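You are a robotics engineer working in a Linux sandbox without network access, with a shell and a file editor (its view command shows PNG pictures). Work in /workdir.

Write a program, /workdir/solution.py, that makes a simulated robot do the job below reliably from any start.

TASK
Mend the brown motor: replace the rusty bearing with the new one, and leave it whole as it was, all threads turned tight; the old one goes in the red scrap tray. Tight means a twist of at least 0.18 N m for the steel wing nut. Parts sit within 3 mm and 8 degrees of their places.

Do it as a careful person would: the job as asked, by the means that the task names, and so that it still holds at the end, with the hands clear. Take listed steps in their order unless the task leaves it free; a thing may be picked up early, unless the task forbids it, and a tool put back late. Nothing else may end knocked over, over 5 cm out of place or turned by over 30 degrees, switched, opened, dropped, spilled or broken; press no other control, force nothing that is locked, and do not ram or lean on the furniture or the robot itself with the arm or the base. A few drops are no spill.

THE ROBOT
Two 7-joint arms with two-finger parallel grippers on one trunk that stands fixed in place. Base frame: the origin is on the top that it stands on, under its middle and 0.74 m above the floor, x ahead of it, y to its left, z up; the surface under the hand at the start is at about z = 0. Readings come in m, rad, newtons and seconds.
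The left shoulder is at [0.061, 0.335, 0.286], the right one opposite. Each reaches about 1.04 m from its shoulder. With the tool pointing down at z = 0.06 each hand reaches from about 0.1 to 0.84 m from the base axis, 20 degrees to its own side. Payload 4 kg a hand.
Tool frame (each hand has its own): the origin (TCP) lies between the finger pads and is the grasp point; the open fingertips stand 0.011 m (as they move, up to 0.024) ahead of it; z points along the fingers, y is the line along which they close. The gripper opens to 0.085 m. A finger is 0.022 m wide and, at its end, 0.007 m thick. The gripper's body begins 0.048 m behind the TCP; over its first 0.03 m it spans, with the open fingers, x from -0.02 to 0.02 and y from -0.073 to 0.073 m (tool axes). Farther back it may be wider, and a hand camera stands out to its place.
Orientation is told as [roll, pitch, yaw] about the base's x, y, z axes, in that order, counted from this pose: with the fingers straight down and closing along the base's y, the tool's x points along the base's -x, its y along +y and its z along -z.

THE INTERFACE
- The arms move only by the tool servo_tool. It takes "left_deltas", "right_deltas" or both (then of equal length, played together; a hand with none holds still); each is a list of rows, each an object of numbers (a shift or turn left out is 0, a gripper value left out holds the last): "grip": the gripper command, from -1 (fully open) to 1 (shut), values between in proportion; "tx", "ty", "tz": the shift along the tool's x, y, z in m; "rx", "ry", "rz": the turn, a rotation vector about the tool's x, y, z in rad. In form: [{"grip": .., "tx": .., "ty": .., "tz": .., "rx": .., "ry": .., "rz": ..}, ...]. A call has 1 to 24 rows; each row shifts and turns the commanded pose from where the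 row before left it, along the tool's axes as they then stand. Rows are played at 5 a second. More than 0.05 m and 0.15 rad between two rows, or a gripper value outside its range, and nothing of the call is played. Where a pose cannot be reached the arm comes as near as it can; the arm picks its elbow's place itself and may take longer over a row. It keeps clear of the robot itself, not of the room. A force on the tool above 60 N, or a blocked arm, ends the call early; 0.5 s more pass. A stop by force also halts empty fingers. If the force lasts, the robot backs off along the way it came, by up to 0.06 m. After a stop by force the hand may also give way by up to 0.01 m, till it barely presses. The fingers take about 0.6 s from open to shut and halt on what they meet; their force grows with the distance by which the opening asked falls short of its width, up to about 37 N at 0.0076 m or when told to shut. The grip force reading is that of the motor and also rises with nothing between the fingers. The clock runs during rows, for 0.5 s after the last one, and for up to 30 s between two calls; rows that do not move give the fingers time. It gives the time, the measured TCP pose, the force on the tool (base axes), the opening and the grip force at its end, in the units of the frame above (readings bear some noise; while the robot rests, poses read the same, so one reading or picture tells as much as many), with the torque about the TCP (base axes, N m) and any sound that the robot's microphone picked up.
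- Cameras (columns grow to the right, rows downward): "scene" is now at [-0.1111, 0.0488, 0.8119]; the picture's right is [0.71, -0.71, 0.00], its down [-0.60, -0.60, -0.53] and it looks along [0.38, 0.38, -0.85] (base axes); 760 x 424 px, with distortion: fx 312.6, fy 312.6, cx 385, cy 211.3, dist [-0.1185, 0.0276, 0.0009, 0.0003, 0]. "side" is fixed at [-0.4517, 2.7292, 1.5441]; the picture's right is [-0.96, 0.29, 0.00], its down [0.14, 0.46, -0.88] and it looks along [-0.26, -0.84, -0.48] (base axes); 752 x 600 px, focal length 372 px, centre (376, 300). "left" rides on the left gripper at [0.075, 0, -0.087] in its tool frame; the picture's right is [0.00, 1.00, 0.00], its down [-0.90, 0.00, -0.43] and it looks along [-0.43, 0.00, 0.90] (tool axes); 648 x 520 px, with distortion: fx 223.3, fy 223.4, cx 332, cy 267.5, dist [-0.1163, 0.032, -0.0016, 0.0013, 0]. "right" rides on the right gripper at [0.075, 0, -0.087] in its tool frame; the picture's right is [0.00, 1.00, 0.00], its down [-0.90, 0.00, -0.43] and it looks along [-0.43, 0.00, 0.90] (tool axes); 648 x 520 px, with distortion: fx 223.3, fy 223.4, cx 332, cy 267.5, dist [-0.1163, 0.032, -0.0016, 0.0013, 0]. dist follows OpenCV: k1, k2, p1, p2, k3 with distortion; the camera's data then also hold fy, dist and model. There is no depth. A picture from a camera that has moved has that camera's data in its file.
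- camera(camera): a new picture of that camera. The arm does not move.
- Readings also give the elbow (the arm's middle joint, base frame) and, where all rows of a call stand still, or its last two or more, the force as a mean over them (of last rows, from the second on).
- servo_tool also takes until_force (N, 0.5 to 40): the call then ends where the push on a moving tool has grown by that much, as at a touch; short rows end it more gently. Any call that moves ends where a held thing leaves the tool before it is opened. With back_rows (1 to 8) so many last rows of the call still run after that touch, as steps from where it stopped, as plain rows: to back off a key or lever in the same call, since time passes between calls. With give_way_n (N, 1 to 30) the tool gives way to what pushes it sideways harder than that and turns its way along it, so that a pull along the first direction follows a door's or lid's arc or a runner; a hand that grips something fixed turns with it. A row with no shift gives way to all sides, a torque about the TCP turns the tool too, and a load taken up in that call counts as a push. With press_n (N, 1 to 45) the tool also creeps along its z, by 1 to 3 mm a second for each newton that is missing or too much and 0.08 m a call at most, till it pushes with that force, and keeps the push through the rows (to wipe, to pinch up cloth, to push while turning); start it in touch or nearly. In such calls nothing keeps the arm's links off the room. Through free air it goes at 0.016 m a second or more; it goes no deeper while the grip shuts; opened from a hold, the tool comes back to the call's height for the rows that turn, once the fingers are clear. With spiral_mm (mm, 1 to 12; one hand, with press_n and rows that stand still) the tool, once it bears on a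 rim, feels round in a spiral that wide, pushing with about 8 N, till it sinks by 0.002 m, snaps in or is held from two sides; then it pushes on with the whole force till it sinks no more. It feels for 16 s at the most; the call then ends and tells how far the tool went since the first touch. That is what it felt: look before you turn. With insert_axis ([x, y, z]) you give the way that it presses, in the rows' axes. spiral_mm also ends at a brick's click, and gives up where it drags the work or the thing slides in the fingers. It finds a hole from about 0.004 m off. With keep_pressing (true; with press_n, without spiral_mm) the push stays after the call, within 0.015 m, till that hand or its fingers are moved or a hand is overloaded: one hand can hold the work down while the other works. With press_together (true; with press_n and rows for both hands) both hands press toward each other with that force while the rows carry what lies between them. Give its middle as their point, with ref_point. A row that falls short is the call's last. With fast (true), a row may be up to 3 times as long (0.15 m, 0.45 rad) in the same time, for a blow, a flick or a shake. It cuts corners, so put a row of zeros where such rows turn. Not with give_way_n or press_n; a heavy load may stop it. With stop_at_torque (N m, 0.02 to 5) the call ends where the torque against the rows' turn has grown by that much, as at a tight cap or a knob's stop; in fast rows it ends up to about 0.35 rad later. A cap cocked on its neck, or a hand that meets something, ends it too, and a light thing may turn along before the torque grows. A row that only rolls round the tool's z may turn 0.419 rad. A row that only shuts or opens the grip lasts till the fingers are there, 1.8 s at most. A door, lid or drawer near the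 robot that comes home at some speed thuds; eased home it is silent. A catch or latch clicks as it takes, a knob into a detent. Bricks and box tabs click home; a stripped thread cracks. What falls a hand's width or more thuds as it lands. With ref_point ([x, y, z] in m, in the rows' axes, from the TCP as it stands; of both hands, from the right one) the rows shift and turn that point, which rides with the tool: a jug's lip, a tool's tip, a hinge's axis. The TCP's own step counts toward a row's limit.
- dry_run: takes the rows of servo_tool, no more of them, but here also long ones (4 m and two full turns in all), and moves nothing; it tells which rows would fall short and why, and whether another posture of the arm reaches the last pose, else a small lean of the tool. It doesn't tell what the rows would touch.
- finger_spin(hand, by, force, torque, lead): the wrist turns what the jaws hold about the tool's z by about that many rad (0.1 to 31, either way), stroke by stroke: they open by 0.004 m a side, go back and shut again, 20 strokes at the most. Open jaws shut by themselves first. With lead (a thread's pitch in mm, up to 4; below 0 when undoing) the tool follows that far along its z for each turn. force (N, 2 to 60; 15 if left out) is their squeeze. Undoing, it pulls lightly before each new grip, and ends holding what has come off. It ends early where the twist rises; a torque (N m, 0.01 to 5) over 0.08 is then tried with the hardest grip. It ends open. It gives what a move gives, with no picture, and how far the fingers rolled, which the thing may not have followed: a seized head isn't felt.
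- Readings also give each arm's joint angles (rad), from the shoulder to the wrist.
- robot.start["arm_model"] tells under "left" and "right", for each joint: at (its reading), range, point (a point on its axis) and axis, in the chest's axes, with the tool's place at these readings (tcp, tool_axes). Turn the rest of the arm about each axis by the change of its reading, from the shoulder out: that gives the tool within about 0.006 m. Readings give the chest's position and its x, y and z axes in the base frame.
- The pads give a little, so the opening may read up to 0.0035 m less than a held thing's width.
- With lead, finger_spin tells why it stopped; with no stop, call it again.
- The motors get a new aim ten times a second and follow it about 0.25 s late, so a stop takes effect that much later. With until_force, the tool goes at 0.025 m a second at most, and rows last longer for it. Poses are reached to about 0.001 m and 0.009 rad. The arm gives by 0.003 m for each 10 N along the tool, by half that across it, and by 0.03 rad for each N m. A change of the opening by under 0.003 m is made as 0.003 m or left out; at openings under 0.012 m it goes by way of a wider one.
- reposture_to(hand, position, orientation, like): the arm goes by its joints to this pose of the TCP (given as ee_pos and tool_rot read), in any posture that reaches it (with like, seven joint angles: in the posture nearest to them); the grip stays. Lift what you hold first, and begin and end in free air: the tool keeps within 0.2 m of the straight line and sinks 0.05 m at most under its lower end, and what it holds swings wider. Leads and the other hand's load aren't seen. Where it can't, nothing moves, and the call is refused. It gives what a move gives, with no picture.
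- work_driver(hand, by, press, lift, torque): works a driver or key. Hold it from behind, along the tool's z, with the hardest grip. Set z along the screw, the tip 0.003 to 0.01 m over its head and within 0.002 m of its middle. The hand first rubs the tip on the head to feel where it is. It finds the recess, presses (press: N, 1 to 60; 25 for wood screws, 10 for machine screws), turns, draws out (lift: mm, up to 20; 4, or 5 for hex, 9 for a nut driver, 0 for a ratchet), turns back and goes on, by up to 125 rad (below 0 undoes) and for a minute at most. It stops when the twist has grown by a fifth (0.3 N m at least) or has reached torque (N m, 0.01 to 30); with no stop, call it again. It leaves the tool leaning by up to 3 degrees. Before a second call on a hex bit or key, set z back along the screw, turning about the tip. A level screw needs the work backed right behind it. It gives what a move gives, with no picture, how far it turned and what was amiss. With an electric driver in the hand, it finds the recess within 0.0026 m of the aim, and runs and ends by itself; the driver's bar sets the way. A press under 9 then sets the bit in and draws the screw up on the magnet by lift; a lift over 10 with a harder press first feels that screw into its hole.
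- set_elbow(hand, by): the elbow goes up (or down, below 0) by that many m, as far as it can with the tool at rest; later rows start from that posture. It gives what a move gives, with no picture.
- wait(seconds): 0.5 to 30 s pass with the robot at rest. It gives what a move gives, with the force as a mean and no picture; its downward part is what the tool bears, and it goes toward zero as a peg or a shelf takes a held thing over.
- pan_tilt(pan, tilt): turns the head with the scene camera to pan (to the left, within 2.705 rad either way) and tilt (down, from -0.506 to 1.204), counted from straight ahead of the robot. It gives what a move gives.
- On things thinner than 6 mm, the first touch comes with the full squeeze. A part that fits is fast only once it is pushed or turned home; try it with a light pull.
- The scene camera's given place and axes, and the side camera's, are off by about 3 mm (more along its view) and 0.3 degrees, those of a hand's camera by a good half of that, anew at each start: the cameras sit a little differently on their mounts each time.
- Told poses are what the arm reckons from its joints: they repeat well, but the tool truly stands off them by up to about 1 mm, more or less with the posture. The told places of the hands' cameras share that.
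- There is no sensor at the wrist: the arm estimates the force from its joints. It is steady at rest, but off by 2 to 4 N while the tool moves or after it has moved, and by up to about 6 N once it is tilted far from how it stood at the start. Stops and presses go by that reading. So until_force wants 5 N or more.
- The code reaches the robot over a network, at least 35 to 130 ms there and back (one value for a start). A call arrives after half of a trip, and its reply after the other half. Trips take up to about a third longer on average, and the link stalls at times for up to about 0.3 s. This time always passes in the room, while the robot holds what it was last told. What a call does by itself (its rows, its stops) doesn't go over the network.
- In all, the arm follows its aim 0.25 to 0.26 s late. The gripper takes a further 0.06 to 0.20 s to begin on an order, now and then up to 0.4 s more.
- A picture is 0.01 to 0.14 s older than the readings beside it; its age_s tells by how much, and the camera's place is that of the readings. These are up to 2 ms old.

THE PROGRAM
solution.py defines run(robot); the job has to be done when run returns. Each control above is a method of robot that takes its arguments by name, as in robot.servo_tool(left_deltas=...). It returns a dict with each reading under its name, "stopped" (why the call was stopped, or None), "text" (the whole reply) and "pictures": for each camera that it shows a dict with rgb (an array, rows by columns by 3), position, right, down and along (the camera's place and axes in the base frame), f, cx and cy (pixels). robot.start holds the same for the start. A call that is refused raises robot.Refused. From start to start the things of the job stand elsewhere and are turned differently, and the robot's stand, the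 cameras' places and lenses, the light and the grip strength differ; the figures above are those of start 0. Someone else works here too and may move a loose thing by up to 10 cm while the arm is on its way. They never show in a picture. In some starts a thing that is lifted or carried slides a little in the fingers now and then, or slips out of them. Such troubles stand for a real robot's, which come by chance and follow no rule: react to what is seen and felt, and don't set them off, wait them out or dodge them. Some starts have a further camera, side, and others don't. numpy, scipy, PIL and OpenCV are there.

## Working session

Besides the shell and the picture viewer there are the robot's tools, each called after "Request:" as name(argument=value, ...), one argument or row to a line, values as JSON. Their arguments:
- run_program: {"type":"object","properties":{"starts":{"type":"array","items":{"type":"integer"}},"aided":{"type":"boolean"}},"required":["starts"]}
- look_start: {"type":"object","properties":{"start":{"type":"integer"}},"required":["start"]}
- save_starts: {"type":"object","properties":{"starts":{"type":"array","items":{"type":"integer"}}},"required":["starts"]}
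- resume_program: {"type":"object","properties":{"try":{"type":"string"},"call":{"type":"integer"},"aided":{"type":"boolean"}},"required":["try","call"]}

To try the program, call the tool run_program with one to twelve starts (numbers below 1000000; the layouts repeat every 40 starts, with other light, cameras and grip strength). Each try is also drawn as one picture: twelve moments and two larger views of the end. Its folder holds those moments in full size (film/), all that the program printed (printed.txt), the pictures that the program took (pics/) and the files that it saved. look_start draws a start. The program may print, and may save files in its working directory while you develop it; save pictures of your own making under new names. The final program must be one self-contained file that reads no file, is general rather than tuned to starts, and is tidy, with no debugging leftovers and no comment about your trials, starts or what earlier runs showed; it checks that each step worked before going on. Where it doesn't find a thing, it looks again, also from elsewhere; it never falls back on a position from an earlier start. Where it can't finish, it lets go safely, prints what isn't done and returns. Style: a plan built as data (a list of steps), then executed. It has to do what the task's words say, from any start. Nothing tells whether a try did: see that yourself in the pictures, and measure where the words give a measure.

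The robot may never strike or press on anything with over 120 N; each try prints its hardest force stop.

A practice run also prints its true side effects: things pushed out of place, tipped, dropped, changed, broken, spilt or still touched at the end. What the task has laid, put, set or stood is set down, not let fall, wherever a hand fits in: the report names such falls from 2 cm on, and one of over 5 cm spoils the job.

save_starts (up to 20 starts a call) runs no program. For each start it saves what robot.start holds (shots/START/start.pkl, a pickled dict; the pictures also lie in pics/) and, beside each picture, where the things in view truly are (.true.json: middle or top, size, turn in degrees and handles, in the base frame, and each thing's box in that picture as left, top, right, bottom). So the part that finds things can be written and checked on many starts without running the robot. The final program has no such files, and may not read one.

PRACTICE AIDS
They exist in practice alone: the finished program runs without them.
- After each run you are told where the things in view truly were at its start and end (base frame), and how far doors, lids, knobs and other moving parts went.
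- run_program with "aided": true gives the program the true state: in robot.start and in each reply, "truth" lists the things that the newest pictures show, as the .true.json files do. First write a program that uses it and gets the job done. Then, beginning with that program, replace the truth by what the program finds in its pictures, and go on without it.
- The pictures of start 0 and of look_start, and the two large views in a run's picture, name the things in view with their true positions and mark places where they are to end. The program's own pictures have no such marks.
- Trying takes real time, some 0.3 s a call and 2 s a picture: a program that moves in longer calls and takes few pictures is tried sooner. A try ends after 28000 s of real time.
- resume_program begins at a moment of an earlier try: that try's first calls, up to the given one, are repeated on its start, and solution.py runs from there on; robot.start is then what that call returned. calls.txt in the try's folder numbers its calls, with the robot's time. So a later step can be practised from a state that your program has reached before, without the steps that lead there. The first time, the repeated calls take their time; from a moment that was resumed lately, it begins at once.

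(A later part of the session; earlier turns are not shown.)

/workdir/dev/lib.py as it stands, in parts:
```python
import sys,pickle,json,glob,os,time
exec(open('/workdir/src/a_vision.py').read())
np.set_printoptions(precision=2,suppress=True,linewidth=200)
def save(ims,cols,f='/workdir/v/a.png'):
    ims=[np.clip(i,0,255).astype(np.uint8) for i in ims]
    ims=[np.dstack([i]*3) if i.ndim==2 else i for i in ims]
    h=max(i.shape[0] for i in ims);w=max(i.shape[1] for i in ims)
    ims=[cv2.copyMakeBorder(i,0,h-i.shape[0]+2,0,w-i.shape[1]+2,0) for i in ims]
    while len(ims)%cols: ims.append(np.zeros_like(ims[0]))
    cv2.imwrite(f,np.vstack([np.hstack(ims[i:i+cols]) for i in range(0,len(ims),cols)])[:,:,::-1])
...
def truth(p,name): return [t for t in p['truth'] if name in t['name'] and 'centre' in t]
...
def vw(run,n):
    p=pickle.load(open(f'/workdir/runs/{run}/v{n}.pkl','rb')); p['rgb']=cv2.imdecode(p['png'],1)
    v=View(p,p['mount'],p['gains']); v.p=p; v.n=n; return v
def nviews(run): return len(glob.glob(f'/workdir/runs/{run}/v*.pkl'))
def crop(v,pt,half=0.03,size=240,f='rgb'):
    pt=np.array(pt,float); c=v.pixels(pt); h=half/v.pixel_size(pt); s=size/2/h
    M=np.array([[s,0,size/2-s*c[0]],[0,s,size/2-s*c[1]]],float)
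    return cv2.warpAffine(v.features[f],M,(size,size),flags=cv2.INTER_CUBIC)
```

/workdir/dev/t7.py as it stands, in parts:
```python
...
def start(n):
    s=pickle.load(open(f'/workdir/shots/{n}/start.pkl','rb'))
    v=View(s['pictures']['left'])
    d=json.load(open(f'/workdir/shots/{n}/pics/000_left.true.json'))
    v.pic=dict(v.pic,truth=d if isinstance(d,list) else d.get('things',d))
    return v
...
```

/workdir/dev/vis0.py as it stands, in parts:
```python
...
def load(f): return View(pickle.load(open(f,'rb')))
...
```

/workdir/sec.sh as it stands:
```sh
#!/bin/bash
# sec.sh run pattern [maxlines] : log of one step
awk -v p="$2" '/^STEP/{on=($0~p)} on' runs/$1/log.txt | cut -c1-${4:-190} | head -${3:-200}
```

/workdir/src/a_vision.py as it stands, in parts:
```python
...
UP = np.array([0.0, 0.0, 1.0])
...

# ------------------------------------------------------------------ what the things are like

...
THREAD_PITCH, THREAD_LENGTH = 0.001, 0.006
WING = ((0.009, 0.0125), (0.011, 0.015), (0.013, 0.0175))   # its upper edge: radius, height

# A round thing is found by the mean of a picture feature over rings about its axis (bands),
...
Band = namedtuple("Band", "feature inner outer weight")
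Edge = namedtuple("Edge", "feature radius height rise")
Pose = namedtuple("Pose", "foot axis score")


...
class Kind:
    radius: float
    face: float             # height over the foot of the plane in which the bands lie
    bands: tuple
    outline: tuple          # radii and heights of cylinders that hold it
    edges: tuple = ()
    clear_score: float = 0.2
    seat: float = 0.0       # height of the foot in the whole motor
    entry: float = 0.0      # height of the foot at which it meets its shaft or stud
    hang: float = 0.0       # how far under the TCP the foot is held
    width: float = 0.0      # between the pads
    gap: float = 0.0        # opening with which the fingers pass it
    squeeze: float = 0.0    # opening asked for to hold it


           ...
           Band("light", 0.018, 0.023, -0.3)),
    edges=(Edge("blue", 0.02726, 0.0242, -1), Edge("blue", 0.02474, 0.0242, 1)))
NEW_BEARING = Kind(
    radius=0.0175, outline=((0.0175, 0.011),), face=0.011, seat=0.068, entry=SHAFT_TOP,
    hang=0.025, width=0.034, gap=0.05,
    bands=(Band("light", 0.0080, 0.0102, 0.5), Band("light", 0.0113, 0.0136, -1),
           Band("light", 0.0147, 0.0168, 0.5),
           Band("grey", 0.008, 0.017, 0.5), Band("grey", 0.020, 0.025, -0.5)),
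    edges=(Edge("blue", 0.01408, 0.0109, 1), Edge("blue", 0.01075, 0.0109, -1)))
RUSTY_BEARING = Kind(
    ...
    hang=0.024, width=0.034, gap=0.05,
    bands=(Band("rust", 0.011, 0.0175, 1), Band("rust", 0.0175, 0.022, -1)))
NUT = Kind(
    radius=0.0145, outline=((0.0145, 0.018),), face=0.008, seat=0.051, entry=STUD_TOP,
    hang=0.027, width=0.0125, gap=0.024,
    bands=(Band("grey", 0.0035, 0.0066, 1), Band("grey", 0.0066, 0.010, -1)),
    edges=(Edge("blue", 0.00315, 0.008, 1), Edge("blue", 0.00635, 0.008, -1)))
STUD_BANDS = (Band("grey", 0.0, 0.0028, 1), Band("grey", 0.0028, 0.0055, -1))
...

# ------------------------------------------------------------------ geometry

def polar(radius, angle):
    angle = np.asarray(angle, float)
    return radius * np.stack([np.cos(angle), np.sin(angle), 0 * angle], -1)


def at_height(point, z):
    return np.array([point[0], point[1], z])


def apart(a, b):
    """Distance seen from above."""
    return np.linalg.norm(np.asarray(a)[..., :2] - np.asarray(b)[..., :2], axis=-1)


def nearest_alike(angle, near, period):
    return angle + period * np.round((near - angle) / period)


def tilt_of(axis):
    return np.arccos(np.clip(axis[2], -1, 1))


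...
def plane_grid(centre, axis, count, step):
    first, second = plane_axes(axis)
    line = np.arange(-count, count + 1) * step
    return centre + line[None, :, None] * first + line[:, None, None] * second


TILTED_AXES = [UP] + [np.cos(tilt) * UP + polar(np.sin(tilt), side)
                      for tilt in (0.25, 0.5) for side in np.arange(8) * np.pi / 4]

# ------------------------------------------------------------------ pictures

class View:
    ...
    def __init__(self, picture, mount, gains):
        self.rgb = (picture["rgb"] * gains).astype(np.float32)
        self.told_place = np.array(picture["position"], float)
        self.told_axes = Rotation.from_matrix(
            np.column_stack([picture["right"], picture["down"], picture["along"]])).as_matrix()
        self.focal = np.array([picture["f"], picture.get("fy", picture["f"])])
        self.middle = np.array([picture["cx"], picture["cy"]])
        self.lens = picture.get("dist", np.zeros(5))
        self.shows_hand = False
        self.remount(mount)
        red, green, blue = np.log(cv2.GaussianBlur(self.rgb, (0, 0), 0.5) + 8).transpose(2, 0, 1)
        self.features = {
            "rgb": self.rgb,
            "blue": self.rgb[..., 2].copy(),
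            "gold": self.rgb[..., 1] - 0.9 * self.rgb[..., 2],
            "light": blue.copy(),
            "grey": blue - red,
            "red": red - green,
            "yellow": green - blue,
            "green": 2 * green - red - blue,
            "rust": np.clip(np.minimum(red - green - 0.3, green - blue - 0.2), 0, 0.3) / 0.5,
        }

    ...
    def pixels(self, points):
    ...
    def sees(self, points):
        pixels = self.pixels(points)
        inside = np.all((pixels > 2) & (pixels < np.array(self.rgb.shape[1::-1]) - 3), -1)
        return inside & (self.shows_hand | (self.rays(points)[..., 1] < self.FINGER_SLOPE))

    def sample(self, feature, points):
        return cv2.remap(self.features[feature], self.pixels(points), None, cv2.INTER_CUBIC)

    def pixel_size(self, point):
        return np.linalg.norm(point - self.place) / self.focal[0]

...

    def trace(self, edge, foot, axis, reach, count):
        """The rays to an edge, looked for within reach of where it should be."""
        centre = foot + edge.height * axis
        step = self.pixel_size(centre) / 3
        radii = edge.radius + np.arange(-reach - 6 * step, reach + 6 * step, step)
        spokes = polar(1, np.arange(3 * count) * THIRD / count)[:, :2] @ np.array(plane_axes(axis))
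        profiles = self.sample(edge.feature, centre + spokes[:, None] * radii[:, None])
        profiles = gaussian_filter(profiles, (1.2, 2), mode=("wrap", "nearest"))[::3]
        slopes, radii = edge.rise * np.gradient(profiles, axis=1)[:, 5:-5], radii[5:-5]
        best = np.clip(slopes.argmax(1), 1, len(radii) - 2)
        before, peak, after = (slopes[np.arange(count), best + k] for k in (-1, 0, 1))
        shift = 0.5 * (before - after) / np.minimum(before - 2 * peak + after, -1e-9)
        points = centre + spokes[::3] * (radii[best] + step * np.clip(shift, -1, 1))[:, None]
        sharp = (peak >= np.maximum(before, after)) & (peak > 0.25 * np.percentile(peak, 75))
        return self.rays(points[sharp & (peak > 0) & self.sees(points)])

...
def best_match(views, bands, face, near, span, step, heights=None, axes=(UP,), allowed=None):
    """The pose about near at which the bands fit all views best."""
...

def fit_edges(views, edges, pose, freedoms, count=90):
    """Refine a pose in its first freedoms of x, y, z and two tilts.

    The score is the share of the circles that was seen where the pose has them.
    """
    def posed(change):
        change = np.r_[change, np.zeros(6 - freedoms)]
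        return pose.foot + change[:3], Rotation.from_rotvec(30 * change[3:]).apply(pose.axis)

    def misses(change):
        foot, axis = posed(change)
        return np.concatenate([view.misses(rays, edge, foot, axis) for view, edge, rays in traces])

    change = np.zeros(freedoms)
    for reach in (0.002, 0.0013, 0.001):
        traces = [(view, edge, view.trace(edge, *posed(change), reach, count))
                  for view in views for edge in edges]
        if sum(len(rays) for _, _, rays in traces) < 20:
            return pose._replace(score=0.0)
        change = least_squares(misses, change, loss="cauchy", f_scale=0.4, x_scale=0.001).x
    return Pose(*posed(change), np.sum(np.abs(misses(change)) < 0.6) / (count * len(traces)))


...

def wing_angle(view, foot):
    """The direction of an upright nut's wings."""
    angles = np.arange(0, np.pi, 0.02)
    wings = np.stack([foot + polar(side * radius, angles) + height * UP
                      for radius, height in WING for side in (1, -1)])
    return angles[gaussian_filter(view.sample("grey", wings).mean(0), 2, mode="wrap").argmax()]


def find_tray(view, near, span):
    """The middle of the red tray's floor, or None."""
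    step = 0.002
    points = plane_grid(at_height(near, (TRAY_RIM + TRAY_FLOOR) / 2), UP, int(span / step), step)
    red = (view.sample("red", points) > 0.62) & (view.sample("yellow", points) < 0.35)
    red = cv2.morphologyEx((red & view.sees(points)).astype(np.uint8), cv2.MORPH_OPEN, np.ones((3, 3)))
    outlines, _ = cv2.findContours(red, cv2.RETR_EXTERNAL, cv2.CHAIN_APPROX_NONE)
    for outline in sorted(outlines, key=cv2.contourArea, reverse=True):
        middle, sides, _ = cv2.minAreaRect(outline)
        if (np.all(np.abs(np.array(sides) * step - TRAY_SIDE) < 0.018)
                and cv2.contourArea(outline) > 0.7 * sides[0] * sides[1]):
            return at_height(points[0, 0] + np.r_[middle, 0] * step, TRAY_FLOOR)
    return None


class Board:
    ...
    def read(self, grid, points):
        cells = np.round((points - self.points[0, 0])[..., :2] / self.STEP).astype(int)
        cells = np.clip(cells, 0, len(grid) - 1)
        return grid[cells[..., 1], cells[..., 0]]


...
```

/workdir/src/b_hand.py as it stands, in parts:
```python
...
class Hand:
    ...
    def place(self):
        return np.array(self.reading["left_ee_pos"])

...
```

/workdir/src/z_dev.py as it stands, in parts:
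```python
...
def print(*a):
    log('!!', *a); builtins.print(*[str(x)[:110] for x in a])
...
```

```bash
cd /workdir && for r in 015_start0 016_start4 016_start23 016_start28; do echo "=== $r"; n=$(grep -n 'left the tool' runs/$r/log.txt | head -1 | cut -d: -f1); sed -n "$((n-7)),$((n+8))p" runs/$r/log.txt | grep '  #\|T:' | cut -c1-210; done; grep -l 'left the tool' runs/*/log.txt
```

```text
=== 015_start0
  #299 634s 1r  [457.3 703.9 174.8] r2,-5,-3.002 F1,0,-0 M-0.18 o24.0  
  #300 636s 9r  [530.7 713.7 60.1] r4,-6,2.941 F-1,-0,1 M-0.01 o24.0  
  #301 637s 2r  [530.7 713.6 61.3] r4,-6,2.941 F-1,-1,1 M-0.06 o24.0  
  #302 639s 7r until_=8 [530.6 713.3 35.8] r4,-6,2.941 F0,1,1 M-0.22 o24.0  
  #303 640s 1r  [530.7 713.4 35.9] r3,-7,2.932 F-0,1,1 M-0.29 o12.7  
  #304 642s 9r  [531.3 714.1 130.8] r2,-5,2.932 F-0,-1,1 M-0.15 o0.0 stopped in row 9 (left hand): the held thing left the tool; the commanded pose is now the   T:stenut[577.0 774.0 15.0]t98y-176 rel[45.7 59.9 
  #305 643s 0r second=0.5 [531.3 714.1 130.8] r4,-7,2.932 F-1,-1,0 M-0.18 o0.0   T:stenut[578.0 778.0 15.0]t118y-176 rel[46.7 63.9 -115.8]
  #306 645s 0r second=1.5 [531.2 714.1 130.8] r4,-7,2.932 F-1,-1,0 M-0.18 o0.0  
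  #307 646s 0r second=0.5 [531.2 714.1 130.8] r4,-7,2.932 F-1,-1,0 M-0.18 o0.0  
  #308 647s 1r  [531.2 714.1 130.8] r4,-7,2.932 F-1,-1,0 M-0.18 o12.0  
=== 016_start4
  #343 689s 1r  [575.3 604.4 174.8] r-2,-1,-3.124 F2,0,0 M0.06 o24.1  
  #344 691s 7r  [650.6 606.0 60.7] r0,-2,-2.864 F0,0,-2 M-0.01 o24.1  
  #345 693s 6r until_=8 [649.8 605.5 35.4] r0,-2,-2.864 F-0,0,1 M0.11 o24.1  
  #346 694s 1r  [649.8 605.5 35.6] r0,-2,-2.864 F-0,0,1 M0.11 o12.9  
  #347 695s 3r  [650.0 605.6 68.6] r0,-2,-2.862 F-0,1,-3 M-0.01 o0.0 stopped in row 3 (left hand): the held thing left the tool; the commanded pose is now the   T:stenut[651.0 606.0 18.0]t0y179 rel[1.0 0.4 -50.
  #349 698s 0r second=1.5 [649.9 605.6 68.5] r0,-2,-2.864 F-0,1,-3 M0.00 o0.0  
  #351 700s 1r  [649.9 605.6 68.5] r0,-2,-2.864 F-0,1,-3 M0.00 o11.8  
  #352 702s 6r  [649.9 605.6 174.5] r0,-2,-2.864 F1,-0,-2 M0.07 o11.8  
  #353 705s 11r  [413.2 553.8 175.0] r-2,-2,-3.122 F-1,2,-1 M-0.02 o11.8  
=== 016_start23
  #236 515s 1r  [515.2 586.5 174.5] r2,2,-3.063 F-2,1,-1 M-0.30 o49.9  
  #237 516s 5r  [518.5 588.4 116.6] r2,0,-3.063 F-1,2,1 M-0.24 o49.9  
  #238 518s 6r until_=8 [518.4 588.3 90.9] r2,0,-3.063 F-1,0,0 M-0.21 o49.9  
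  #239 519s 2r  [518.5 588.2 92.5] r2,2,-3.063 F-1,1,0 M-0.22 o49.9  
  #240 520s 1r  [518.5 588.6 92.5] r0,2,-3.063 F-2,1,0 M-0.19 o33.9  
  #241 522s 7r  [518.2 588.6 143.6] r0,0,-3.063 F-1,2,-2 M-0.16 o14.8 stopped in row 7 (left hand): the held thing left the tool; the commanded pose is now the   T:ceimot[519.0 589.0 71.0]t0y-135 rel[0.8 0.4 -7
  #243 526s 0r second=1.5 [518.1 588.7 143.6] r0,2,-3.061 F-2,2,-1 M-0.29 o14.8  
  #245 528s 1r  [518.1 588.6 143.5] r0,2,-3.061 F-1,2,-2 M-0.28 o26.4  
  #246 529s 2r  [517.9 588.6 174.8] r0,2,-3.061 F-1,2,-2 M-0.32 o26.4  
  #247 532s 14r  [185.5 445.2 200.8] r0,2,-3.061 F1,2,-0 M-0.42 o26.4  
=== 016_start28
  #292 PIC v42
  #293 592s 2r  [321.1 632.6 70.5] r2,2,2.309 F1,1,-2 M0.03 o34.8  
  #294 594s 4r  [320.7 632.1 70.2] r0,-2,-3.067 F0,2,0 M-0.17 o34.4  
  #295 595s 7r  [334.4 556.1 60.6] r0,-3,-3.069 F-0,1,-0 M0.03 o0.0 stopped in row 6 (left hand): the held thing left the tool; the commanded pose is now the   T:newbea[333.0 571.0 15.0]t0y-148 rel[-1.4 14.9 -4
  #297 598s 0r second=1.5 [334.3 556.3 60.8] r2,-1,-3.069 F-0,1,-0 M0.05 o0.0  
  #299 600s 1r  [334.3 556.3 60.8] r2,-1,-3.069 F-0,1,-0 M0.04 o12.0  
  #300 602s 6r  [334.7 556.6 176.0] r0,0,-3.068 F-0,-0,-0 M-0.11 o12.0  
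  #301 604s 6r  [407.8 547.9 174.3] r1,-2,-3.068 F0,2,-0 M-0.09 o12.0  
runs/010_start4/log.txt
runs/015_start0/log.txt
runs/016_start15/log.txt
runs/016_start19/log.txt
runs/016_start23/log.txt
runs/016_start28/log.txt
runs/016_start4/log.txt
runs/016_start5/log.txt
```

```bash
cd /workdir && ls runs/016_start4 | grep -v '^v[0-9]' | head -40; ls runs/016_start4/film | head -3; tail -5 runs/016_start4/calls.txt | cut -c1-200
```

```text
calls.txt
film
film.png
log.txt
pics
printed.txt
solution.py
state0.pkl
state1.pkl
state10.pkl
state11.pkl
state12.pkl
state13.pkl
state14.pkl
state15.pkl
state16.pkl
state2.pkl
state3.pkl
state4.pkl
state5.pkl
state6.pkl
state7.pkl
state8.pkl
state9.pkl
00_0s.png
01_34s.png
02_82s.png
605 1200.3 s camera
606 1202.3 s servo_tool
607 1203.4 s wait
608 1203.4 s camera
609 1206.3 s servo_tool
```

```bash
cd /workdir && cat > dev/t1.py <<'EOF'
exec(open('/workdir/dev/lib.py').read())
run='015_start0'
ims=[]
for n in range(1,nviews(run)+1):
    v=vw(run,n)
    for t in truth(v.p,'wing nut'):
        if t['tilt']>50:
            c=np.array(t['centre'])
            if v.sees(c): 
                ims.append((np.linalg.norm(v.place-c),n,t,crop(v,c,0.025,200),crop(v,c,0.025,200,'grey')*200+220))
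ims.sort(key=lambda x:x[0])
print(ims[0][2]); print([(round(i[0],3),i[1]) for i in ims[:6]])
save([i[3] for i in ims[:5]]+[i[4] for i in ims[:5]],5)
v=vw('016_start20',88); print(truth(v.p,'wing nut'))
EOF
python3 dev/t1.py
```

```text
{'name': 'steel wing nut', 'centre': [0.578, 0.778, 0.015], 'size': [0.029, 0.013, 0.018], 'yaw': -176.0, 'tilt': 118, 'foot_top_z': [0.005, 0.024]}
[(np.float64(0.248), 161), (np.float64(0.248), 132), (np.float64(0.248), 103), (np.float64(0.248), 74), (np.float64(0.258), 111), (np.float64(0.258), 140)]
[{'name': 'steel wing nut', 'centre': [0.637, 0.601, 0.018], 'size': [0.029, 0.013, 0.018], 'yaw': 152.0, 'tilt': 0, 'foot_top_z': [0.009, 0.027]}, {'name': 'steel wing nut', 'centre': [0.532, 0.714, 0.018], 'size': [0.029, 0.013, 0.018], 'yaw': 152.0, 'tilt': 0, 'foot_top_z': [0.009, 0.027]}, {'name': 'steel wing nut', 'centre': [0.359, 0.48, 0.018], 'size': [0.029, 0.013, 0.018], 'yaw': 152.0, 'tilt': 0, 'foot_top_z': [0.009, 0.027]}]
```

View /workdir/v/a.png

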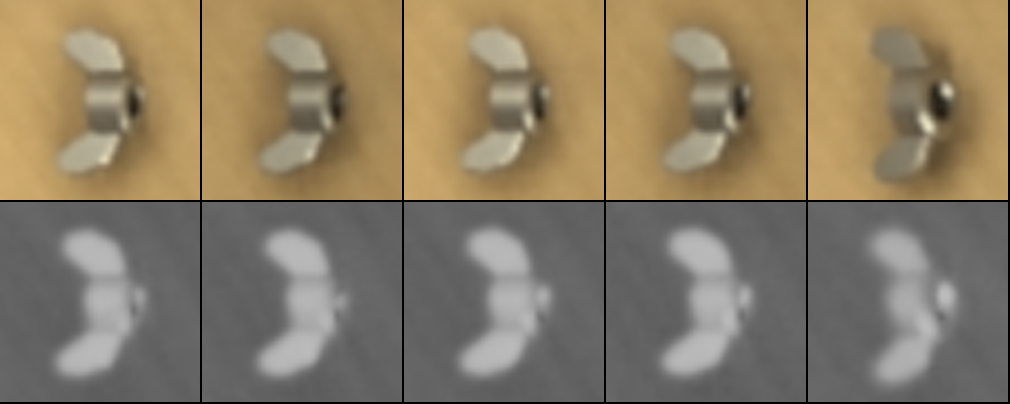

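```bash
cd /workdir && for s in 3 4 10 12 16 20 23 28; do echo -n "$s: "; awk '/^STEP/{if(on)printf "%d ", n; on=($0~/on its stud/); n=0} on&&/until_=5/{n++} END{print ""}' runs/016_start$s/log.txt; done; ./sec.sh 016_start12 'set the first' 60 170 | tail -22;  ./sec.sh 016_start12 'turn the first' 60 170
```

```text
3: 1 1 1 
4: 1 1 1 
10: 3 1 1 
12: 1 1 1 
16: 1 1 1 
20: 4 4 4 
23: 1 1 1 
28: 1 1 1 
 =fit_edges (v51 v52) . P([650.0 598.7 9.0] t0.0@0 s0.34) 3 -> P([650.2 598.7 9.8] t0.0@0 s0.96)
  #360 723s 5r  [574.8 595.0 174.8] r-5,2,-3.094 F1,0,2 M-0.08 o69.9  
  #362 PIC v53
 =best_match (v53) . 0.0080 [650.2 598.7 9.0] 0.0040 0.0002 -> P([650.0 598.9 9.0] t0.0@0 s0.32)
 =fit_edges (v53) . P([650.0 598.9 9.0] t0.0@0 s0.32) 2 36 -> P([650.1 599.0 9.0] t0.0@0 s0.94)
 =wing_angle v53 [650.1 599.0 9.0] -> 2.8200
 >close_on first wing nut P([650.1 599.0 9.0] t0.0@0 s0.94) -3.4632
  #363 725s 1r  [574.9 595.1 174.8] r-5,2,-3.094 F1,0,2 M-0.08 o23.9  
  #364 727s 8r  [650.2 599.4 60.8] r-3,-2,2.818 F-1,0,4 M-0.02 o23.9  
 >settle [650.1 599.0 61.0] .
  #365 729s 7r until_=8 [650.4 599.3 35.2] r-3,-2,2.818 F0,-0,4 M0.00 o23.9  
 >settle [650.1 599.0 36.0] .
  #366 730s 2r  [650.5 599.2 36.2] r-3,-2,2.818 F0,-0,3 M-0.09 o23.9  
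  #367 731s 1r  [650.5 599.1 36.1] r-3,-2,2.818 F0,-0,3 M-0.09 o12.7  
  #368 732s 3r  [650.0 599.4 68.9] r-3,-2,2.818 F-0,0,1 M-0.16 o12.7  
  #369 736s 12r  [507.0 638.4 102.3] r-3,-2,2.818 F0,1,1 M-0.11 o12.7  
  #371 PIC v54
 >settle [507.4 638.4 94.9] .
  #372 738s 2r  [507.6 638.6 94.7] r-3,-2,2.818 F-1,-0,2 M0.02 o12.7  
  #373 740s 11r until_=5 [507.9 638.6 84.0] r-3,-2,2.818 F0,1,3 M-0.01 o12.7 TOUCH 
  #374 741s 1r  [507.9 638.5 83.9] r-3,-2,2.818 F0,0,3 M-0.02 o23.9  
  #375 742s 2r  [507.2 638.8 114.3] r-3,-2,2.818 F0,-0,2 M-0.11 o23.9  
STEP turn the first wing nut tight at call 375 cpu 86
  #376 743s 1r  [507.2 638.6 141.3] r-3,-2,2.820 F-0,-1,2 M-0.17 o23.9  
  #377 745s 9r  [411.6 550.6 174.8] r-4,0,-3.092 F0,1,2 M-0.10 o23.9  
  #379 PIC v55
 =best_match (v55) . 0.0171 [486.6 554.6 48.0] 0.0200 0.0010 -> P([486.6 554.6 48.0] t0.0@0 s0.77)
 =fit_edges (v55) . P([486.6 554.6 48.0] t0.0@0 s0.77) 2 -> P([486.3 554.8 48.0] t0.0@0 s0.99)
  #380 748s 6r  [433.2 634.8 175.0] r-4,0,-3.092 F-1,-0,1 M-0.07 o23.9  
  #382 PIC v56
 =best_match (v56) . 0.0080 [508.6 638.2 57.0] 0.0040 0.0002 -> P([507.8 638.2 57.0] t0.0@0 s0.45)
 =fit_edges (v56) . P([507.8 638.2 57.0] t0.0@0 s0.45) 2 36 -> P([507.9 638.5 57.0] t0.0@0 s0.62)
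 =wing_angle v56 [507.9 638.5 57.0] -> 2.8200
 >close_on first wing nut P([507.9 638.5 57.0] t0.0@0 s0.62) -3.4632
  #383 750s 1r  [433.2 634.7 175.0] r-4,0,-3.092 F-1,-0,1 M-0.06 o23.9  
  #384 752s 8r  [508.3 638.1 109.0] r-5,0,2.822 F-1,0,2 M-0.04 o23.9  
 >settle [507.9 638.5 109.0] .
  #385 754s 7r until_=8 [507.9 638.6 83.7] r-4,0,2.822 F-2,-0,4 M0.16 o23.9  
 >settle [507.9 638.5 84.0] .
  #386 755s 1r  [508.0 638.8 83.7] r-4,0,2.822 F-1,0,4 M0.15 o12.7  
  #387 757s 3r stop_a=0.33 [507.9 638.9 83.3] r-1,0,1.618 F1,-0,4 M-0.05 o12.7  
  #388 761s 13r  [508.2 639.0 84.1] r5,5,-1.522 F0,1,3 M0.02 o12.7  
  #389 764s 8r stop_a=0.33 [507.5 638.4 82.9] r-2,-2,1.615 F2,-1,3 M-0.01 o12.7  
  #390 768s 13r  [508.0 638.7 84.2] r7,4,-1.522 F1,-0,4 M-0.04 o12.7  
  #391 771s 8r stop_a=0.33 [507.5 639.0 83.0] r-3,0,1.618 F1,-0,3 M-0.09 o12.7  
  #392 776s 13r  [507.6 638.5 82.2] r5,2,-1.526 F2,-1,3 M-0.10 o12.7  
  #393 778s 8r stop_a=0.33 [506.9 639.1 81.0] r-2,3,1.621 F2,-0,2 M-0.05 o12.7   T:ceimot[486.0 555.0 71.0]t0y-134 rel[-20.9 -84.1 -10.0]
  #394 783s 13r  [507.5 638.6 83.7] r2,7,-1.519 F0,-0,3 M-0.05 o12.7  
  #395 786s 8r stop_a=0.33 [506.6 639.7 82.8] r-2,2,1.613 F1,-2,2 M0.09 o12.5  
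  #396 790s 13r  [506.9 639.1 82.2] r7,3,-1.522 F2,1,3 M-0.02 o12.5  
  #397 793s 8r stop_a=0.33 [506.3 638.3 81.2] r-2,-2,1.615 F1,-4,4 M0.12 o12.0  
  #398 798s 13r  [506.6 638.8 81.6] r2,4,-1.525 F1,0,3 M0.06 o12.0  
  #399 801s 8r stop_a=0.33 [506.2 639.0 80.5] r-2,-5,1.618 F1,-2,2 M-0.01 o12.0  
  #400 805s 13r  [506.3 639.2 81.7] r4,2,-1.520 F1,1,2 M-0.07 o12.0  
  #401 808s 8r stop_a=0.33 [505.9 638.9 80.7] r-2,-2,1.616 F1,-0,3 M-0.08 o12.0  
  #402 813s 13r  [506.1 639.3 80.8] r4,3,-1.524 F3,1,2 M0.06 o12.0  
  #403 817s 8r stop_a=0.33 [505.7 638.8 79.8] r0,-7,1.623 F1,-0,1 M-0.06 o12.0  
  #404 821s 13r  [506.1 638.9 80.9] r5,3,-1.522 F2,1,3 M-0.08 o12.0  
  #405 824s 8r stop_a=0.33 [505.5 639.4 79.7] r0,-4,1.618 F-0,0,3 M0.04 o12.0  
  #406 829s 13r  [505.7 638.9 80.0] r1,2,-1.521 F3,0,3 M-0.02 o12.0  
  #407 832s 8r stop_a=0.33 [504.9 639.4 79.1] r-2,0,1.611 F3,-1,2 M-0.07 o12.0  
  #408 836s 13r  [505.3 639.4 79.9] r6,0,-1.525 F2,1,4 M-0.12 o12.0  
  #409 844s 23r stop_a=0.33 [505.3 639.0 79.4] r0,2,1.618 F2,1,2 M-0.01 o12.0  
  #410 849s 13r  [505.3 639.8 78.4] r5,7,-1.519 F1,2,4 M0.07 o12.0  
  #411 854s 23r stop_a=0.33 [505.5 638.6 77.9] r0,0,1.960 F-1,0,3 M-0.11 o12.0 stopped in row 22 (left hand): the torque grew by the amount asked; the commanded pose is  
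 >pull_tight first wing nut
  #412 856s 1r  [505.4 638.8 77.9] r2,2,1.916 F-1,0,5 M0.19 o12.5  
  #413 856s 1r  [505.4 638.8 77.9] r2,2,1.865 F-0,0,5 M0.30 o12.5  
  #414 857s 1r  [505.5 638.9 77.9] r3,3,1.806 F0,-0,6 M0.44 o12.7   T:ceimot[485.0 555.0 71.0]t0y-134 rel[-20.5 -83.9 -6.9]
  #415 858s 1r  [505.4 638.8 77.9] r-2,2,1.747 F-0,-1,7 M0.40 o12.7  
  #416 859s 1r  [505.4 638.9 77.9] r0,5,1.689 F-0,-1,6 M0.42 o12.7  
  #417 860s 1r  [505.3 638.5 76.9] r0,5,1.670 F-1,-0,3 M-0.10 o23.7  
  #418 861s 2r  [505.6 638.0 106.8] r-2,4,1.672 F-0,-1,2 M-0.25 o23.7  
```

```bash
cd /workdir && cat > dev/t2.py <<'EOF'
exec(open('/workdir/dev/lib.py').read())
ims=[]
for run in ['016_start3','016_start12','016_start28','016_start23']:
    acc=0;w=0
    for n in (8,9):
        v=vw(run,n); pts=plane_grid(np.array([0.5,0.53,0.009]),UP,230,0.002)
        s=v.sees(pts)*np.exp(-(apart(pts,v.place)/0.1)**2*0.5)
        acc=acc+v.sample('rgb',pts)*s[...,None]; w=w+s
    ims.append((acc/np.maximum(w,1e-30)[...,None])[::-1])
save(ims,2)
s=pickle.load(open('shots/3/start.pkl','rb'))
for f in ('scene','left'):
  d=json.load(open(f'shots/3/pics/000_{f}.true.json'))
  for t in (d if isinstance(d,list) else d['things']): print(t['name'],t.get('centre',t.get('top')),t.get('size'),t.get('yaw'))
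  break
print(s['arm_model']['left']['range'])
EOF
python3 dev/t2.py
```

```text
new bearing [0.357, 0.457, 0.015] [0.035, 0.033, 0.011] -147.0
motor top cover [0.484, 0.555, 0.072] [0.192, 0.192, 0.048] -135.0
cream canopy [0.484, 0.555, 0.108] [0.055, 0.052, 0.024] -135.0
steel wing nut [0.546, 0.494, 0.06] [0.029, 0.013, 0.018] -135.0
steel wing nut [0.507, 0.639, 0.06] [0.029, 0.013, 0.018] -135.0
steel wing nut [0.401, 0.533, 0.06] [0.029, 0.013, 0.018] -135.0
red scrap tray [0.221, 0.472, 0.013] [0.1, 0.1] -148.0
blue work t-shirt [0.258, 0.079, 0.044] None None
ceiling fan motor [0.484, 0.555, 0.071] [0.192, 0.192, 0.118] -135.0
red scrap tray [0.221, 0.472, 0.02] [0.11, 0.11, 0.022] -148.0
ceiling fan job board [0.495, 0.544, 0.016] [0.7, 0.34, 0.031] -135.0
bright starting coil [0.152, -0.11, 0.034] [0.016, 0.026, 0.044] -45.0
dark running coil [0.103, -0.06, 0.034] [0.016, 0.026, 0.044] -45.0
[[-3.05433, 3.05433], [-2.19911, 2.19911], [-3.05433, 3.05433], [0.03491, 2.53073], [-3.05433, 3.05433], [-2.04204, 2.04204], [-3.05433, 3.05433]]
```

View /workdir/v/a.png

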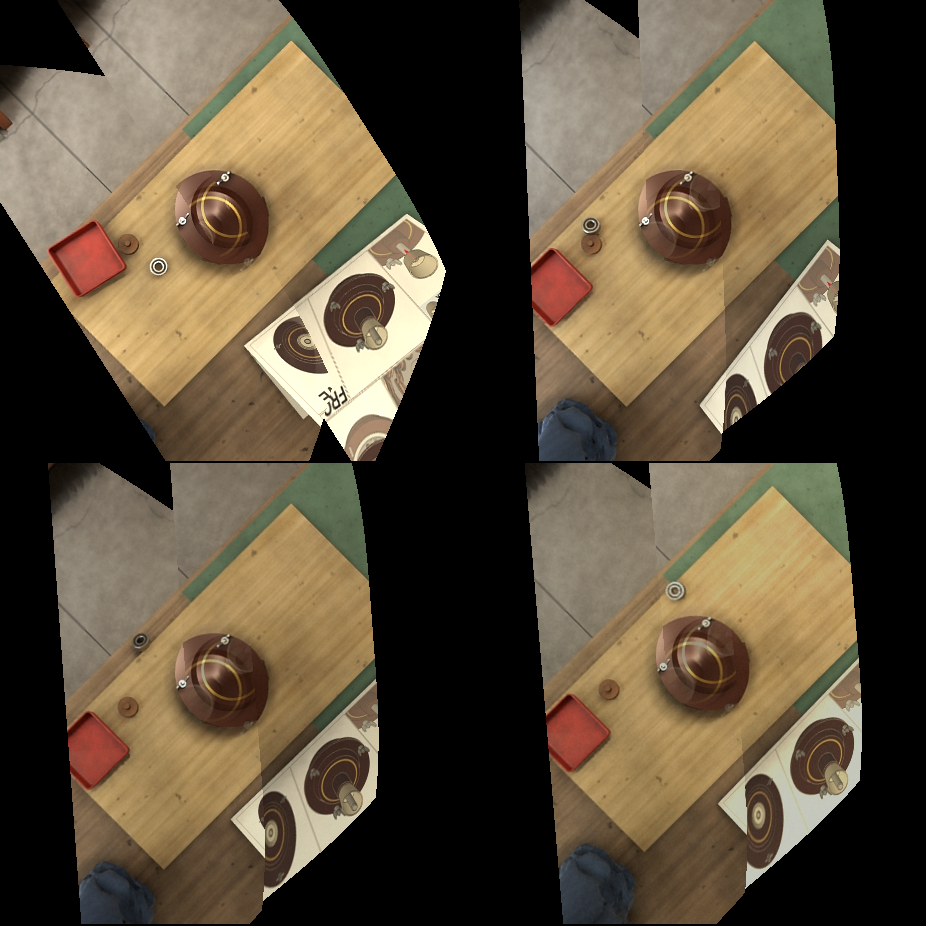

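```bash
cd /workdir && python3 - <<'EOF'
import cv2,numpy as np
a=cv2.imread('shots/3/pics/000_scene.png'); b=cv2.imread('start0/pics/000_side.png')
b=cv2.resize(b[170:380,200:460],None,fx=424/210,fy=424/210,interpolation=cv2.INTER_CUBIC)
cv2.imwrite('v/a.png',np.hstack([a[:,150:],b[:424]]))
EOF
```

```text
(no output)
```

View /workdir/v/a.png

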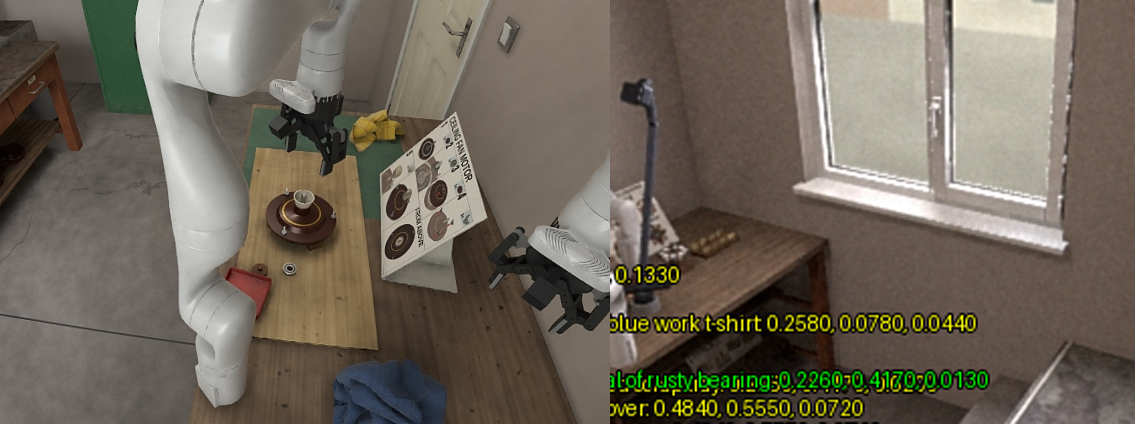

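```bash
cd /workdir
cat > dev/t3.py <<'EOF'
exec(open('/workdir/dev/lib.py').read())
from scipy.optimize import minimize
def turned(tilt, heading): return Rotation.from_euler("xz", [tilt, heading + np.pi / 2])
def solids(W,th):
    hub=np.vstack([polar(0.00635,np.arange(16)*np.pi/8)+z*UP for z in (0,0.008)])
    return [hub]+[np.array([(s*r,y,z) for r,z in W for y in (-th,th)]) for s in (1,-1)]
W=np.array([(6.3,1.5), (10.5,3), (13,8), (14.5,14), (13.5,17.5), (11,18), (8.5,14), (6.3,8.5)])/1e3
def overlay(v,c,R,W,half=0.022,size=300):
    im=np.clip(crop(v,c,half,size),0,255).astype(np.uint8).copy()
    c0=v.pixels(c); s=size/2/(half/v.pixel_size(c))
    for so in solids(W,0.0013):
        p=(v.pixels(c+R.apply(so-[0,0,0.009]))-c0)*s+size/2
        cv2.polylines(im,[cv2.convexHull(p.astype(np.int32))],True,(255,0,0),1)
    return im
ims=[]
for n in (161,111):
    v=vw('015_start0',n); t=[t for t in truth(v.p,'wing nut') if t['tilt']>50][0]
    ims.append(overlay(v,np.array(t['centre']),turned(np.radians(118),np.radians(t['yaw']+90)),W))
# oblique views of upright nuts
c=[]
for n in range(40,70):
    v=vw('016_start12',n)
    for t in truth(v.p,'wing nut'):
        p=np.array(t['centre']); d=v.place-p
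        side=abs(d[:2]@polar(1,np.radians(t['yaw']+90))[:2])/np.linalg.norm(d)
        if v.sees(p): c.append((side/np.linalg.norm(d),n,t))
c.sort(key=lambda x:-x[0])
for _,n,t in c[:2]:
    v=vw('016_start12',n); ims.append(overlay(v,np.array(t['centre']),turned(0,np.radians(t['yaw']-90)),W))
v=vw('016_start12',54); v.shows_hand=True; t=min(truth(v.p,'wing nut'),key=lambda t:np.linalg.norm(np.array(t['centre'])-v.p['tcp']))
ims.append(overlay(v,np.array(t['centre']),turned(0,np.radians(t['yaw']-90)),W))
v=vw('016_start12',56); t=min(truth(v.p,'wing nut'),key=lambda t:apart(t['centre'],v.place))
ims.append(overlay(v,np.array(t['centre']),turned(0,np.radians(t['yaw']-90)),W))
save(ims,3)
EOF
python3 dev/t3.py
```

```text
(no output)
```

View /workdir/v/a.png

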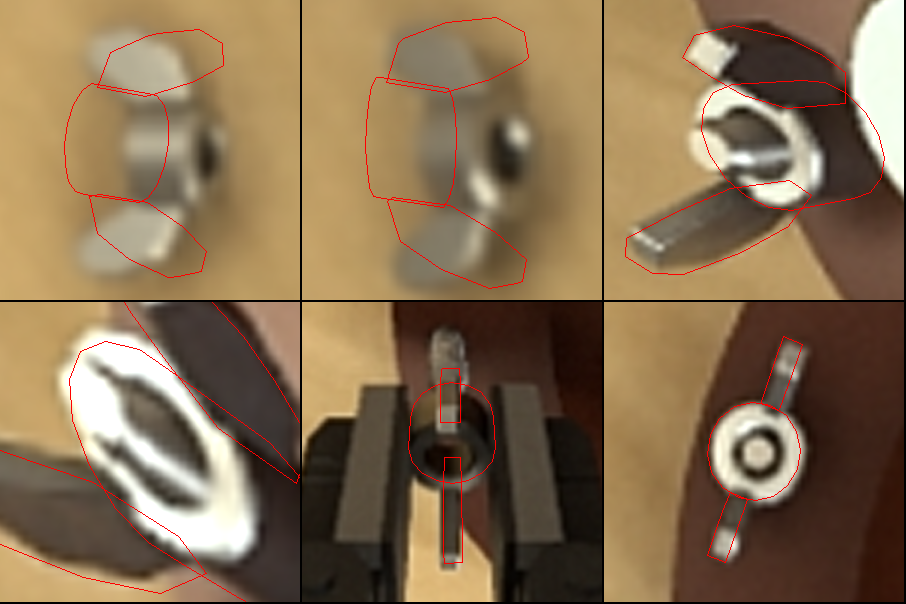

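```bash
cd /workdir && sed -i "s/np.radians(t\['yaw'\]+90)),W))/np.radians(t['yaw']-90)),W))/; s/^W=np.array.*/W=np.array([(6,1.5), (10.5,2.5), (13.2,7), (14.5,12.5), (14,16.5), (12,18), (9.3,14.5), (6,8)])\/1e3/; s/solids(W,0.0013)/solids(W,0.0015)/" dev/t3.py && sed -i 's/^save(ims,3)/save(ims[:3],3)/' dev/t3.py && python3 dev/t3.py
```

```text
(no output)
```

View /workdir/v/a.png

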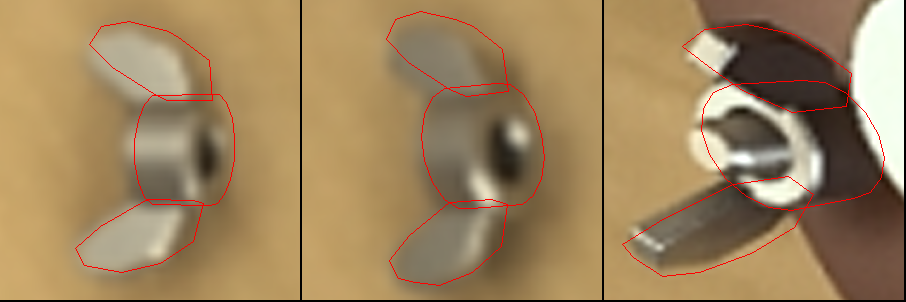

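```bash
cd /workdir && cp -r src src_bak4 && python3 - <<'EOF'
p='/workdir/src/a_vision.py'
s=open(p).read()
old_geo=s[s.index('# ------------------------------------------------------------------ geometry'):s.index('# ------------------------------------------------------------------ pictures')]
s=s.replace(old_geo,'')
geo=old_geo.replace('''TILTED_AXES = [UP]''','''def leaning(tilt, heading):
    """The rotation that tips an upright thing toward heading and lays its x axis across that way."""
    return Rotation.from_euler("xz", [tilt, heading + np.pi / 2])


def rounds(*circles):
    """Points on circles, each a radius and a height, about the z axis."""
    return np.vstack([polar(radius, np.arange(24) * np.pi / 12) + height * UP for radius, height in circles])


TILTED_AXES = [UP]''')
s=s.replace('# ------------------------------------------------------------------ what the things are like',geo+'# ------------------------------------------------------------------ what the things are like')
s=s.replace('''WING = ((0.009, 0.0125), (0.011, 0.015), (0.013, 0.0175))   # its upper edge: radius, height
''','''WING = np.array([(radius, side, height) for side in (-1.5, 1.5) for radius, height in (
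    (6, 2.5), (10, 4), (13, 8), (14.5, 13), (14.3, 17), (12, 18), (8.8, 14), (6, 8))]) / 1000
''')
s=s.replace('''Pose = namedtuple("Pose", "foot axis score")
''','''Pose = namedtuple("Pose", "foot axis score heading", defaults=[0.0])
# A thing that can lie on its side is also found by its shape: the convex solids that make it up,
# the feature in which it stands out, and the tilts at which it can rest.
# Its waist is the height over the foot, and the width, at which it is then taken.
Shape = namedtuple("Shape", "solids feature tilts waist width")
''')
s=s.replace('''    edges: tuple = ()
''','''    edges: tuple = ()
    shape: Shape = None
''')
s=s.replace('''    edges=(Edge("blue", 0.02726, 0.0242, -1), Edge("blue", 0.02474, 0.0242, 1)))''','''    edges=(Edge("blue", 0.02726, 0.0242, -1), Edge("blue", 0.02474, 0.0242, 1)),
    shape=Shape([rounds((0.0175, 0), (0.0275, 0.024))], "pale", (0, 1.18, np.pi), 0.022, 0.053))''')
s=s.replace('''    edges=(Edge("blue", 0.01408, 0.0109, 1), Edge("blue", 0.01075, 0.0109, -1)))''','''    edges=(Edge("blue", 0.01408, 0.0109, 1), Edge("blue", 0.01075, 0.0109, -1)),
    shape=Shape([rounds((0.0175, 0), (0.0175, 0.011))], "pale", (0, np.pi / 2), 0.0055, 0.034))''')
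s=s.replace('''    bands=(Band("rust", 0.011, 0.0175, 1), Band("rust", 0.0175, 0.022, -1)))''','''    bands=(Band("rust", 0.011, 0.0175, 1), Band("rust", 0.0175, 0.022, -1)),
    shape=NEW_BEARING.shape._replace(feature="rust"))''')
s=s.replace('''    edges=(Edge("blue", 0.00315, 0.008, 1), Edge("blue", 0.00635, 0.008, -1)))''','''    shape=Shape([rounds((0.00635, 0), (0.00635, 0.008)), WING, WING * [-1, 1, 1]],
                "pale", (0, 2.06), 0.014, 0.029))''')
s=s.replace('''            "red": red - green,
''','''            "pale": -np.hypot(red - green, green - blue),
            "red": red - green,
''')
s=s.replace('''    def trace(self, edge''','''    def shadow(self, solids, centre, count, step):
        """What solids hide of a level grid about centre."""
        mask = np.zeros((2 * count + 1, 2 * count + 1), np.uint8)
        for solid in solids:
            ways = solid - self.place
            hits = self.place + ways * (centre[2] - self.place[2]) / ways[:, 2:]
            corners = np.round(16 * ((hits - centre)[:, :2] / step + count)).astype(np.int32)
            cv2.fillConvexPoly(mask, cv2.convexHull(corners), 1, shift=4)
        return mask

    def trace(self, edge''')
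a=s.index('def wing_angle'); b=s.index('def find_tray')
s=s[:a]+s[b:]
s=s.replace('''def fit_edges(views''','''def match_shape(views, kind, near, span, step, stances):
    """The best of some tilts and headings for a thing that rests at near's height, and its place."""
    shape, best = kind.shape, Pose(near, UP, -np.inf)
    centre = near + kind.face * UP
    count, pad = int(span / step), int((1.3 * kind.radius + 0.004) / step)
    points = plane_grid(centre, UP, count + pad, step)
    samples = [np.where(view.sees(points), view.sample(shape.feature, points), -0.5) for view in views]
    brim = cv2.getStructuringElement(cv2.MORPH_ELLIPSE, (2 * int(0.003 / step) + 1,) * 2)
    for tilt, heading in stances:
        turn = leaning(tilt, heading)
        solids = [turn.apply(solid) for solid in shape.solids]
        corners = np.vstack(solids)
        foot = near - at_height(corners.mean(0), corners[:, 2].min())
        scores = 0
        for view, sample in zip(views, samples):
            inside = view.shadow([solid + foot for solid in solids], centre, pad, step)
            around = cv2.dilate(inside, brim) - inside
            template = (inside / inside.sum() - around / around.sum()).astype(np.float32)
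            scores += cv2.matchTemplate(sample, template, cv2.TM_CCORR) / len(views)
        row, column = np.unravel_index(scores.argmax(), scores.shape)
        if scores[row, column] > best.score:
            best = Pose(foot + step * np.array([column - count, row - count, 0]), turn.apply(UP),
                        float(scores[row, column]), heading)
    return best


def fit_shape(views, kind, near, span, tilts=None):
    """The pose of a thing that rests at near's height, in whichever way it can."""
    stances = product(tilts or kind.shape.tilts, np.arange(24) * np.pi / 12)
    rough = match_shape(views, kind, near, span, kind.radius / 20, stances)
    stances = product([tilt_of(rough.axis)], rough.heading + np.arange(-0.2, 0.21, 0.025))
    middle = rough.foot + leaning(tilt_of(rough.axis), rough.heading).apply(np.vstack(kind.shape.solids).mean(0))
    return match_shape(views, kind, at_height(middle, near[2]), 0.002, kind.radius / 70, stances)


def fit_edges(views''')
open(p,'w').write(s)
EOF
cat > dev/t4.py <<'EOF'
exec(open('/workdir/dev/lib.py').read())
rows=[]
t0=time.time()
for run in ['016_start%d'%k for k in (3,4,5,10,12,15,16,19,20,23,28,30)]+['015_start0']:
    for n in range(10,nviews(run)+1,1 if run[2]=='6' else 3):
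        v=vw(run,n)
        for t in truth(v.p,'wing nut'):
            c=np.array(t['centre'])
            if apart(c,v.place)>(0.006 if t['tilt']<50 else 0.12) or not v.sees(c) or v.place[2]-c[2]<0.15: continue
            floor=round(c[2]-0.009,3) if t['tilt']<50 else 0.009
            p=fit_shape([v],NUT,at_height(c+[0.002,-0.001,0],floor),0.006)
            old=best_match([v],NUT.bands,NUT.face,at_height(c,floor),0.004,0.0002)
            old=fit_edges([v],(Edge("blue", 0.00315, 0.008, 1), Edge("blue", 0.00635, 0.008, -1)),old,2,36)
            mid=p.foot+0.009*p.axis
            rows.append((floor,t['tilt'],np.degrees(tilt_of(p.axis)),p.score,*((mid-c)*1e3),*((p.foot-old.foot)[:2]*1e3),np.degrees(nearest_alike(p.heading+np.pi/2-np.radians(t['yaw']),0,np.pi if t['tilt']<50 else 2*np.pi))))
r=np.array(rows); print(time.time()-t0)
for name,m in (('board',(r[:,0]<0.02)&(r[:,1]<50)),('stud',r[:,0]>0.02),('lying',r[:,1]>50)):
    print(name,m.sum()); print(' mean',r[m].mean(0)); print(' std ',r[m].std(0)); print(' min ',r[m].min(0)); print(' max ',r[m].max(0))
EOF
python3 dev/t4.py
```

```text
42.29486060142517
board 51
 mean [ 0.01  0.    0.    0.18 -0.29 -0.13  0.   -0.06 -0.09  0.45]
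 std  [0.   0.   0.   0.01 0.7  0.68 0.   0.11 0.08 0.56]
 min  [ 0.01  0.    0.    0.16 -1.42 -1.31 -0.   -0.26 -0.27 -0.57]
 max  [0.01 0.   0.   0.2  1.28 1.38 0.   0.21 0.11 1.73]
stud 76
 mean [ 0.05  0.    0.    0.28 -0.2  -0.16  0.    0.   -0.12  0.14]
 std  [0.   0.   0.   0.03 0.59 0.74 0.   0.2  0.13 0.59]
 min  [ 0.05  0.    0.    0.21 -1.42 -1.52  0.   -0.67 -0.4  -1.43]
 max  [0.06 0.   0.   0.37 1.07 1.69 0.   0.43 0.16 1.43]
lying 2
 mean [  0.01 118.   118.03   0.18  -0.77   1.2   -0.45   2.04  -3.66  -0.42]
 std  [0.   0.   0.   0.01 0.18 0.1  0.   1.5  2.13 0.72]
 min  [  0.01 118.   118.03   0.17  -0.95   1.09  -0.45   0.53  -5.79  -1.14]
 max  [  0.01 118.   118.03   0.2   -0.59   1.3   -0.45   3.54  -1.53   0.3 ]
```

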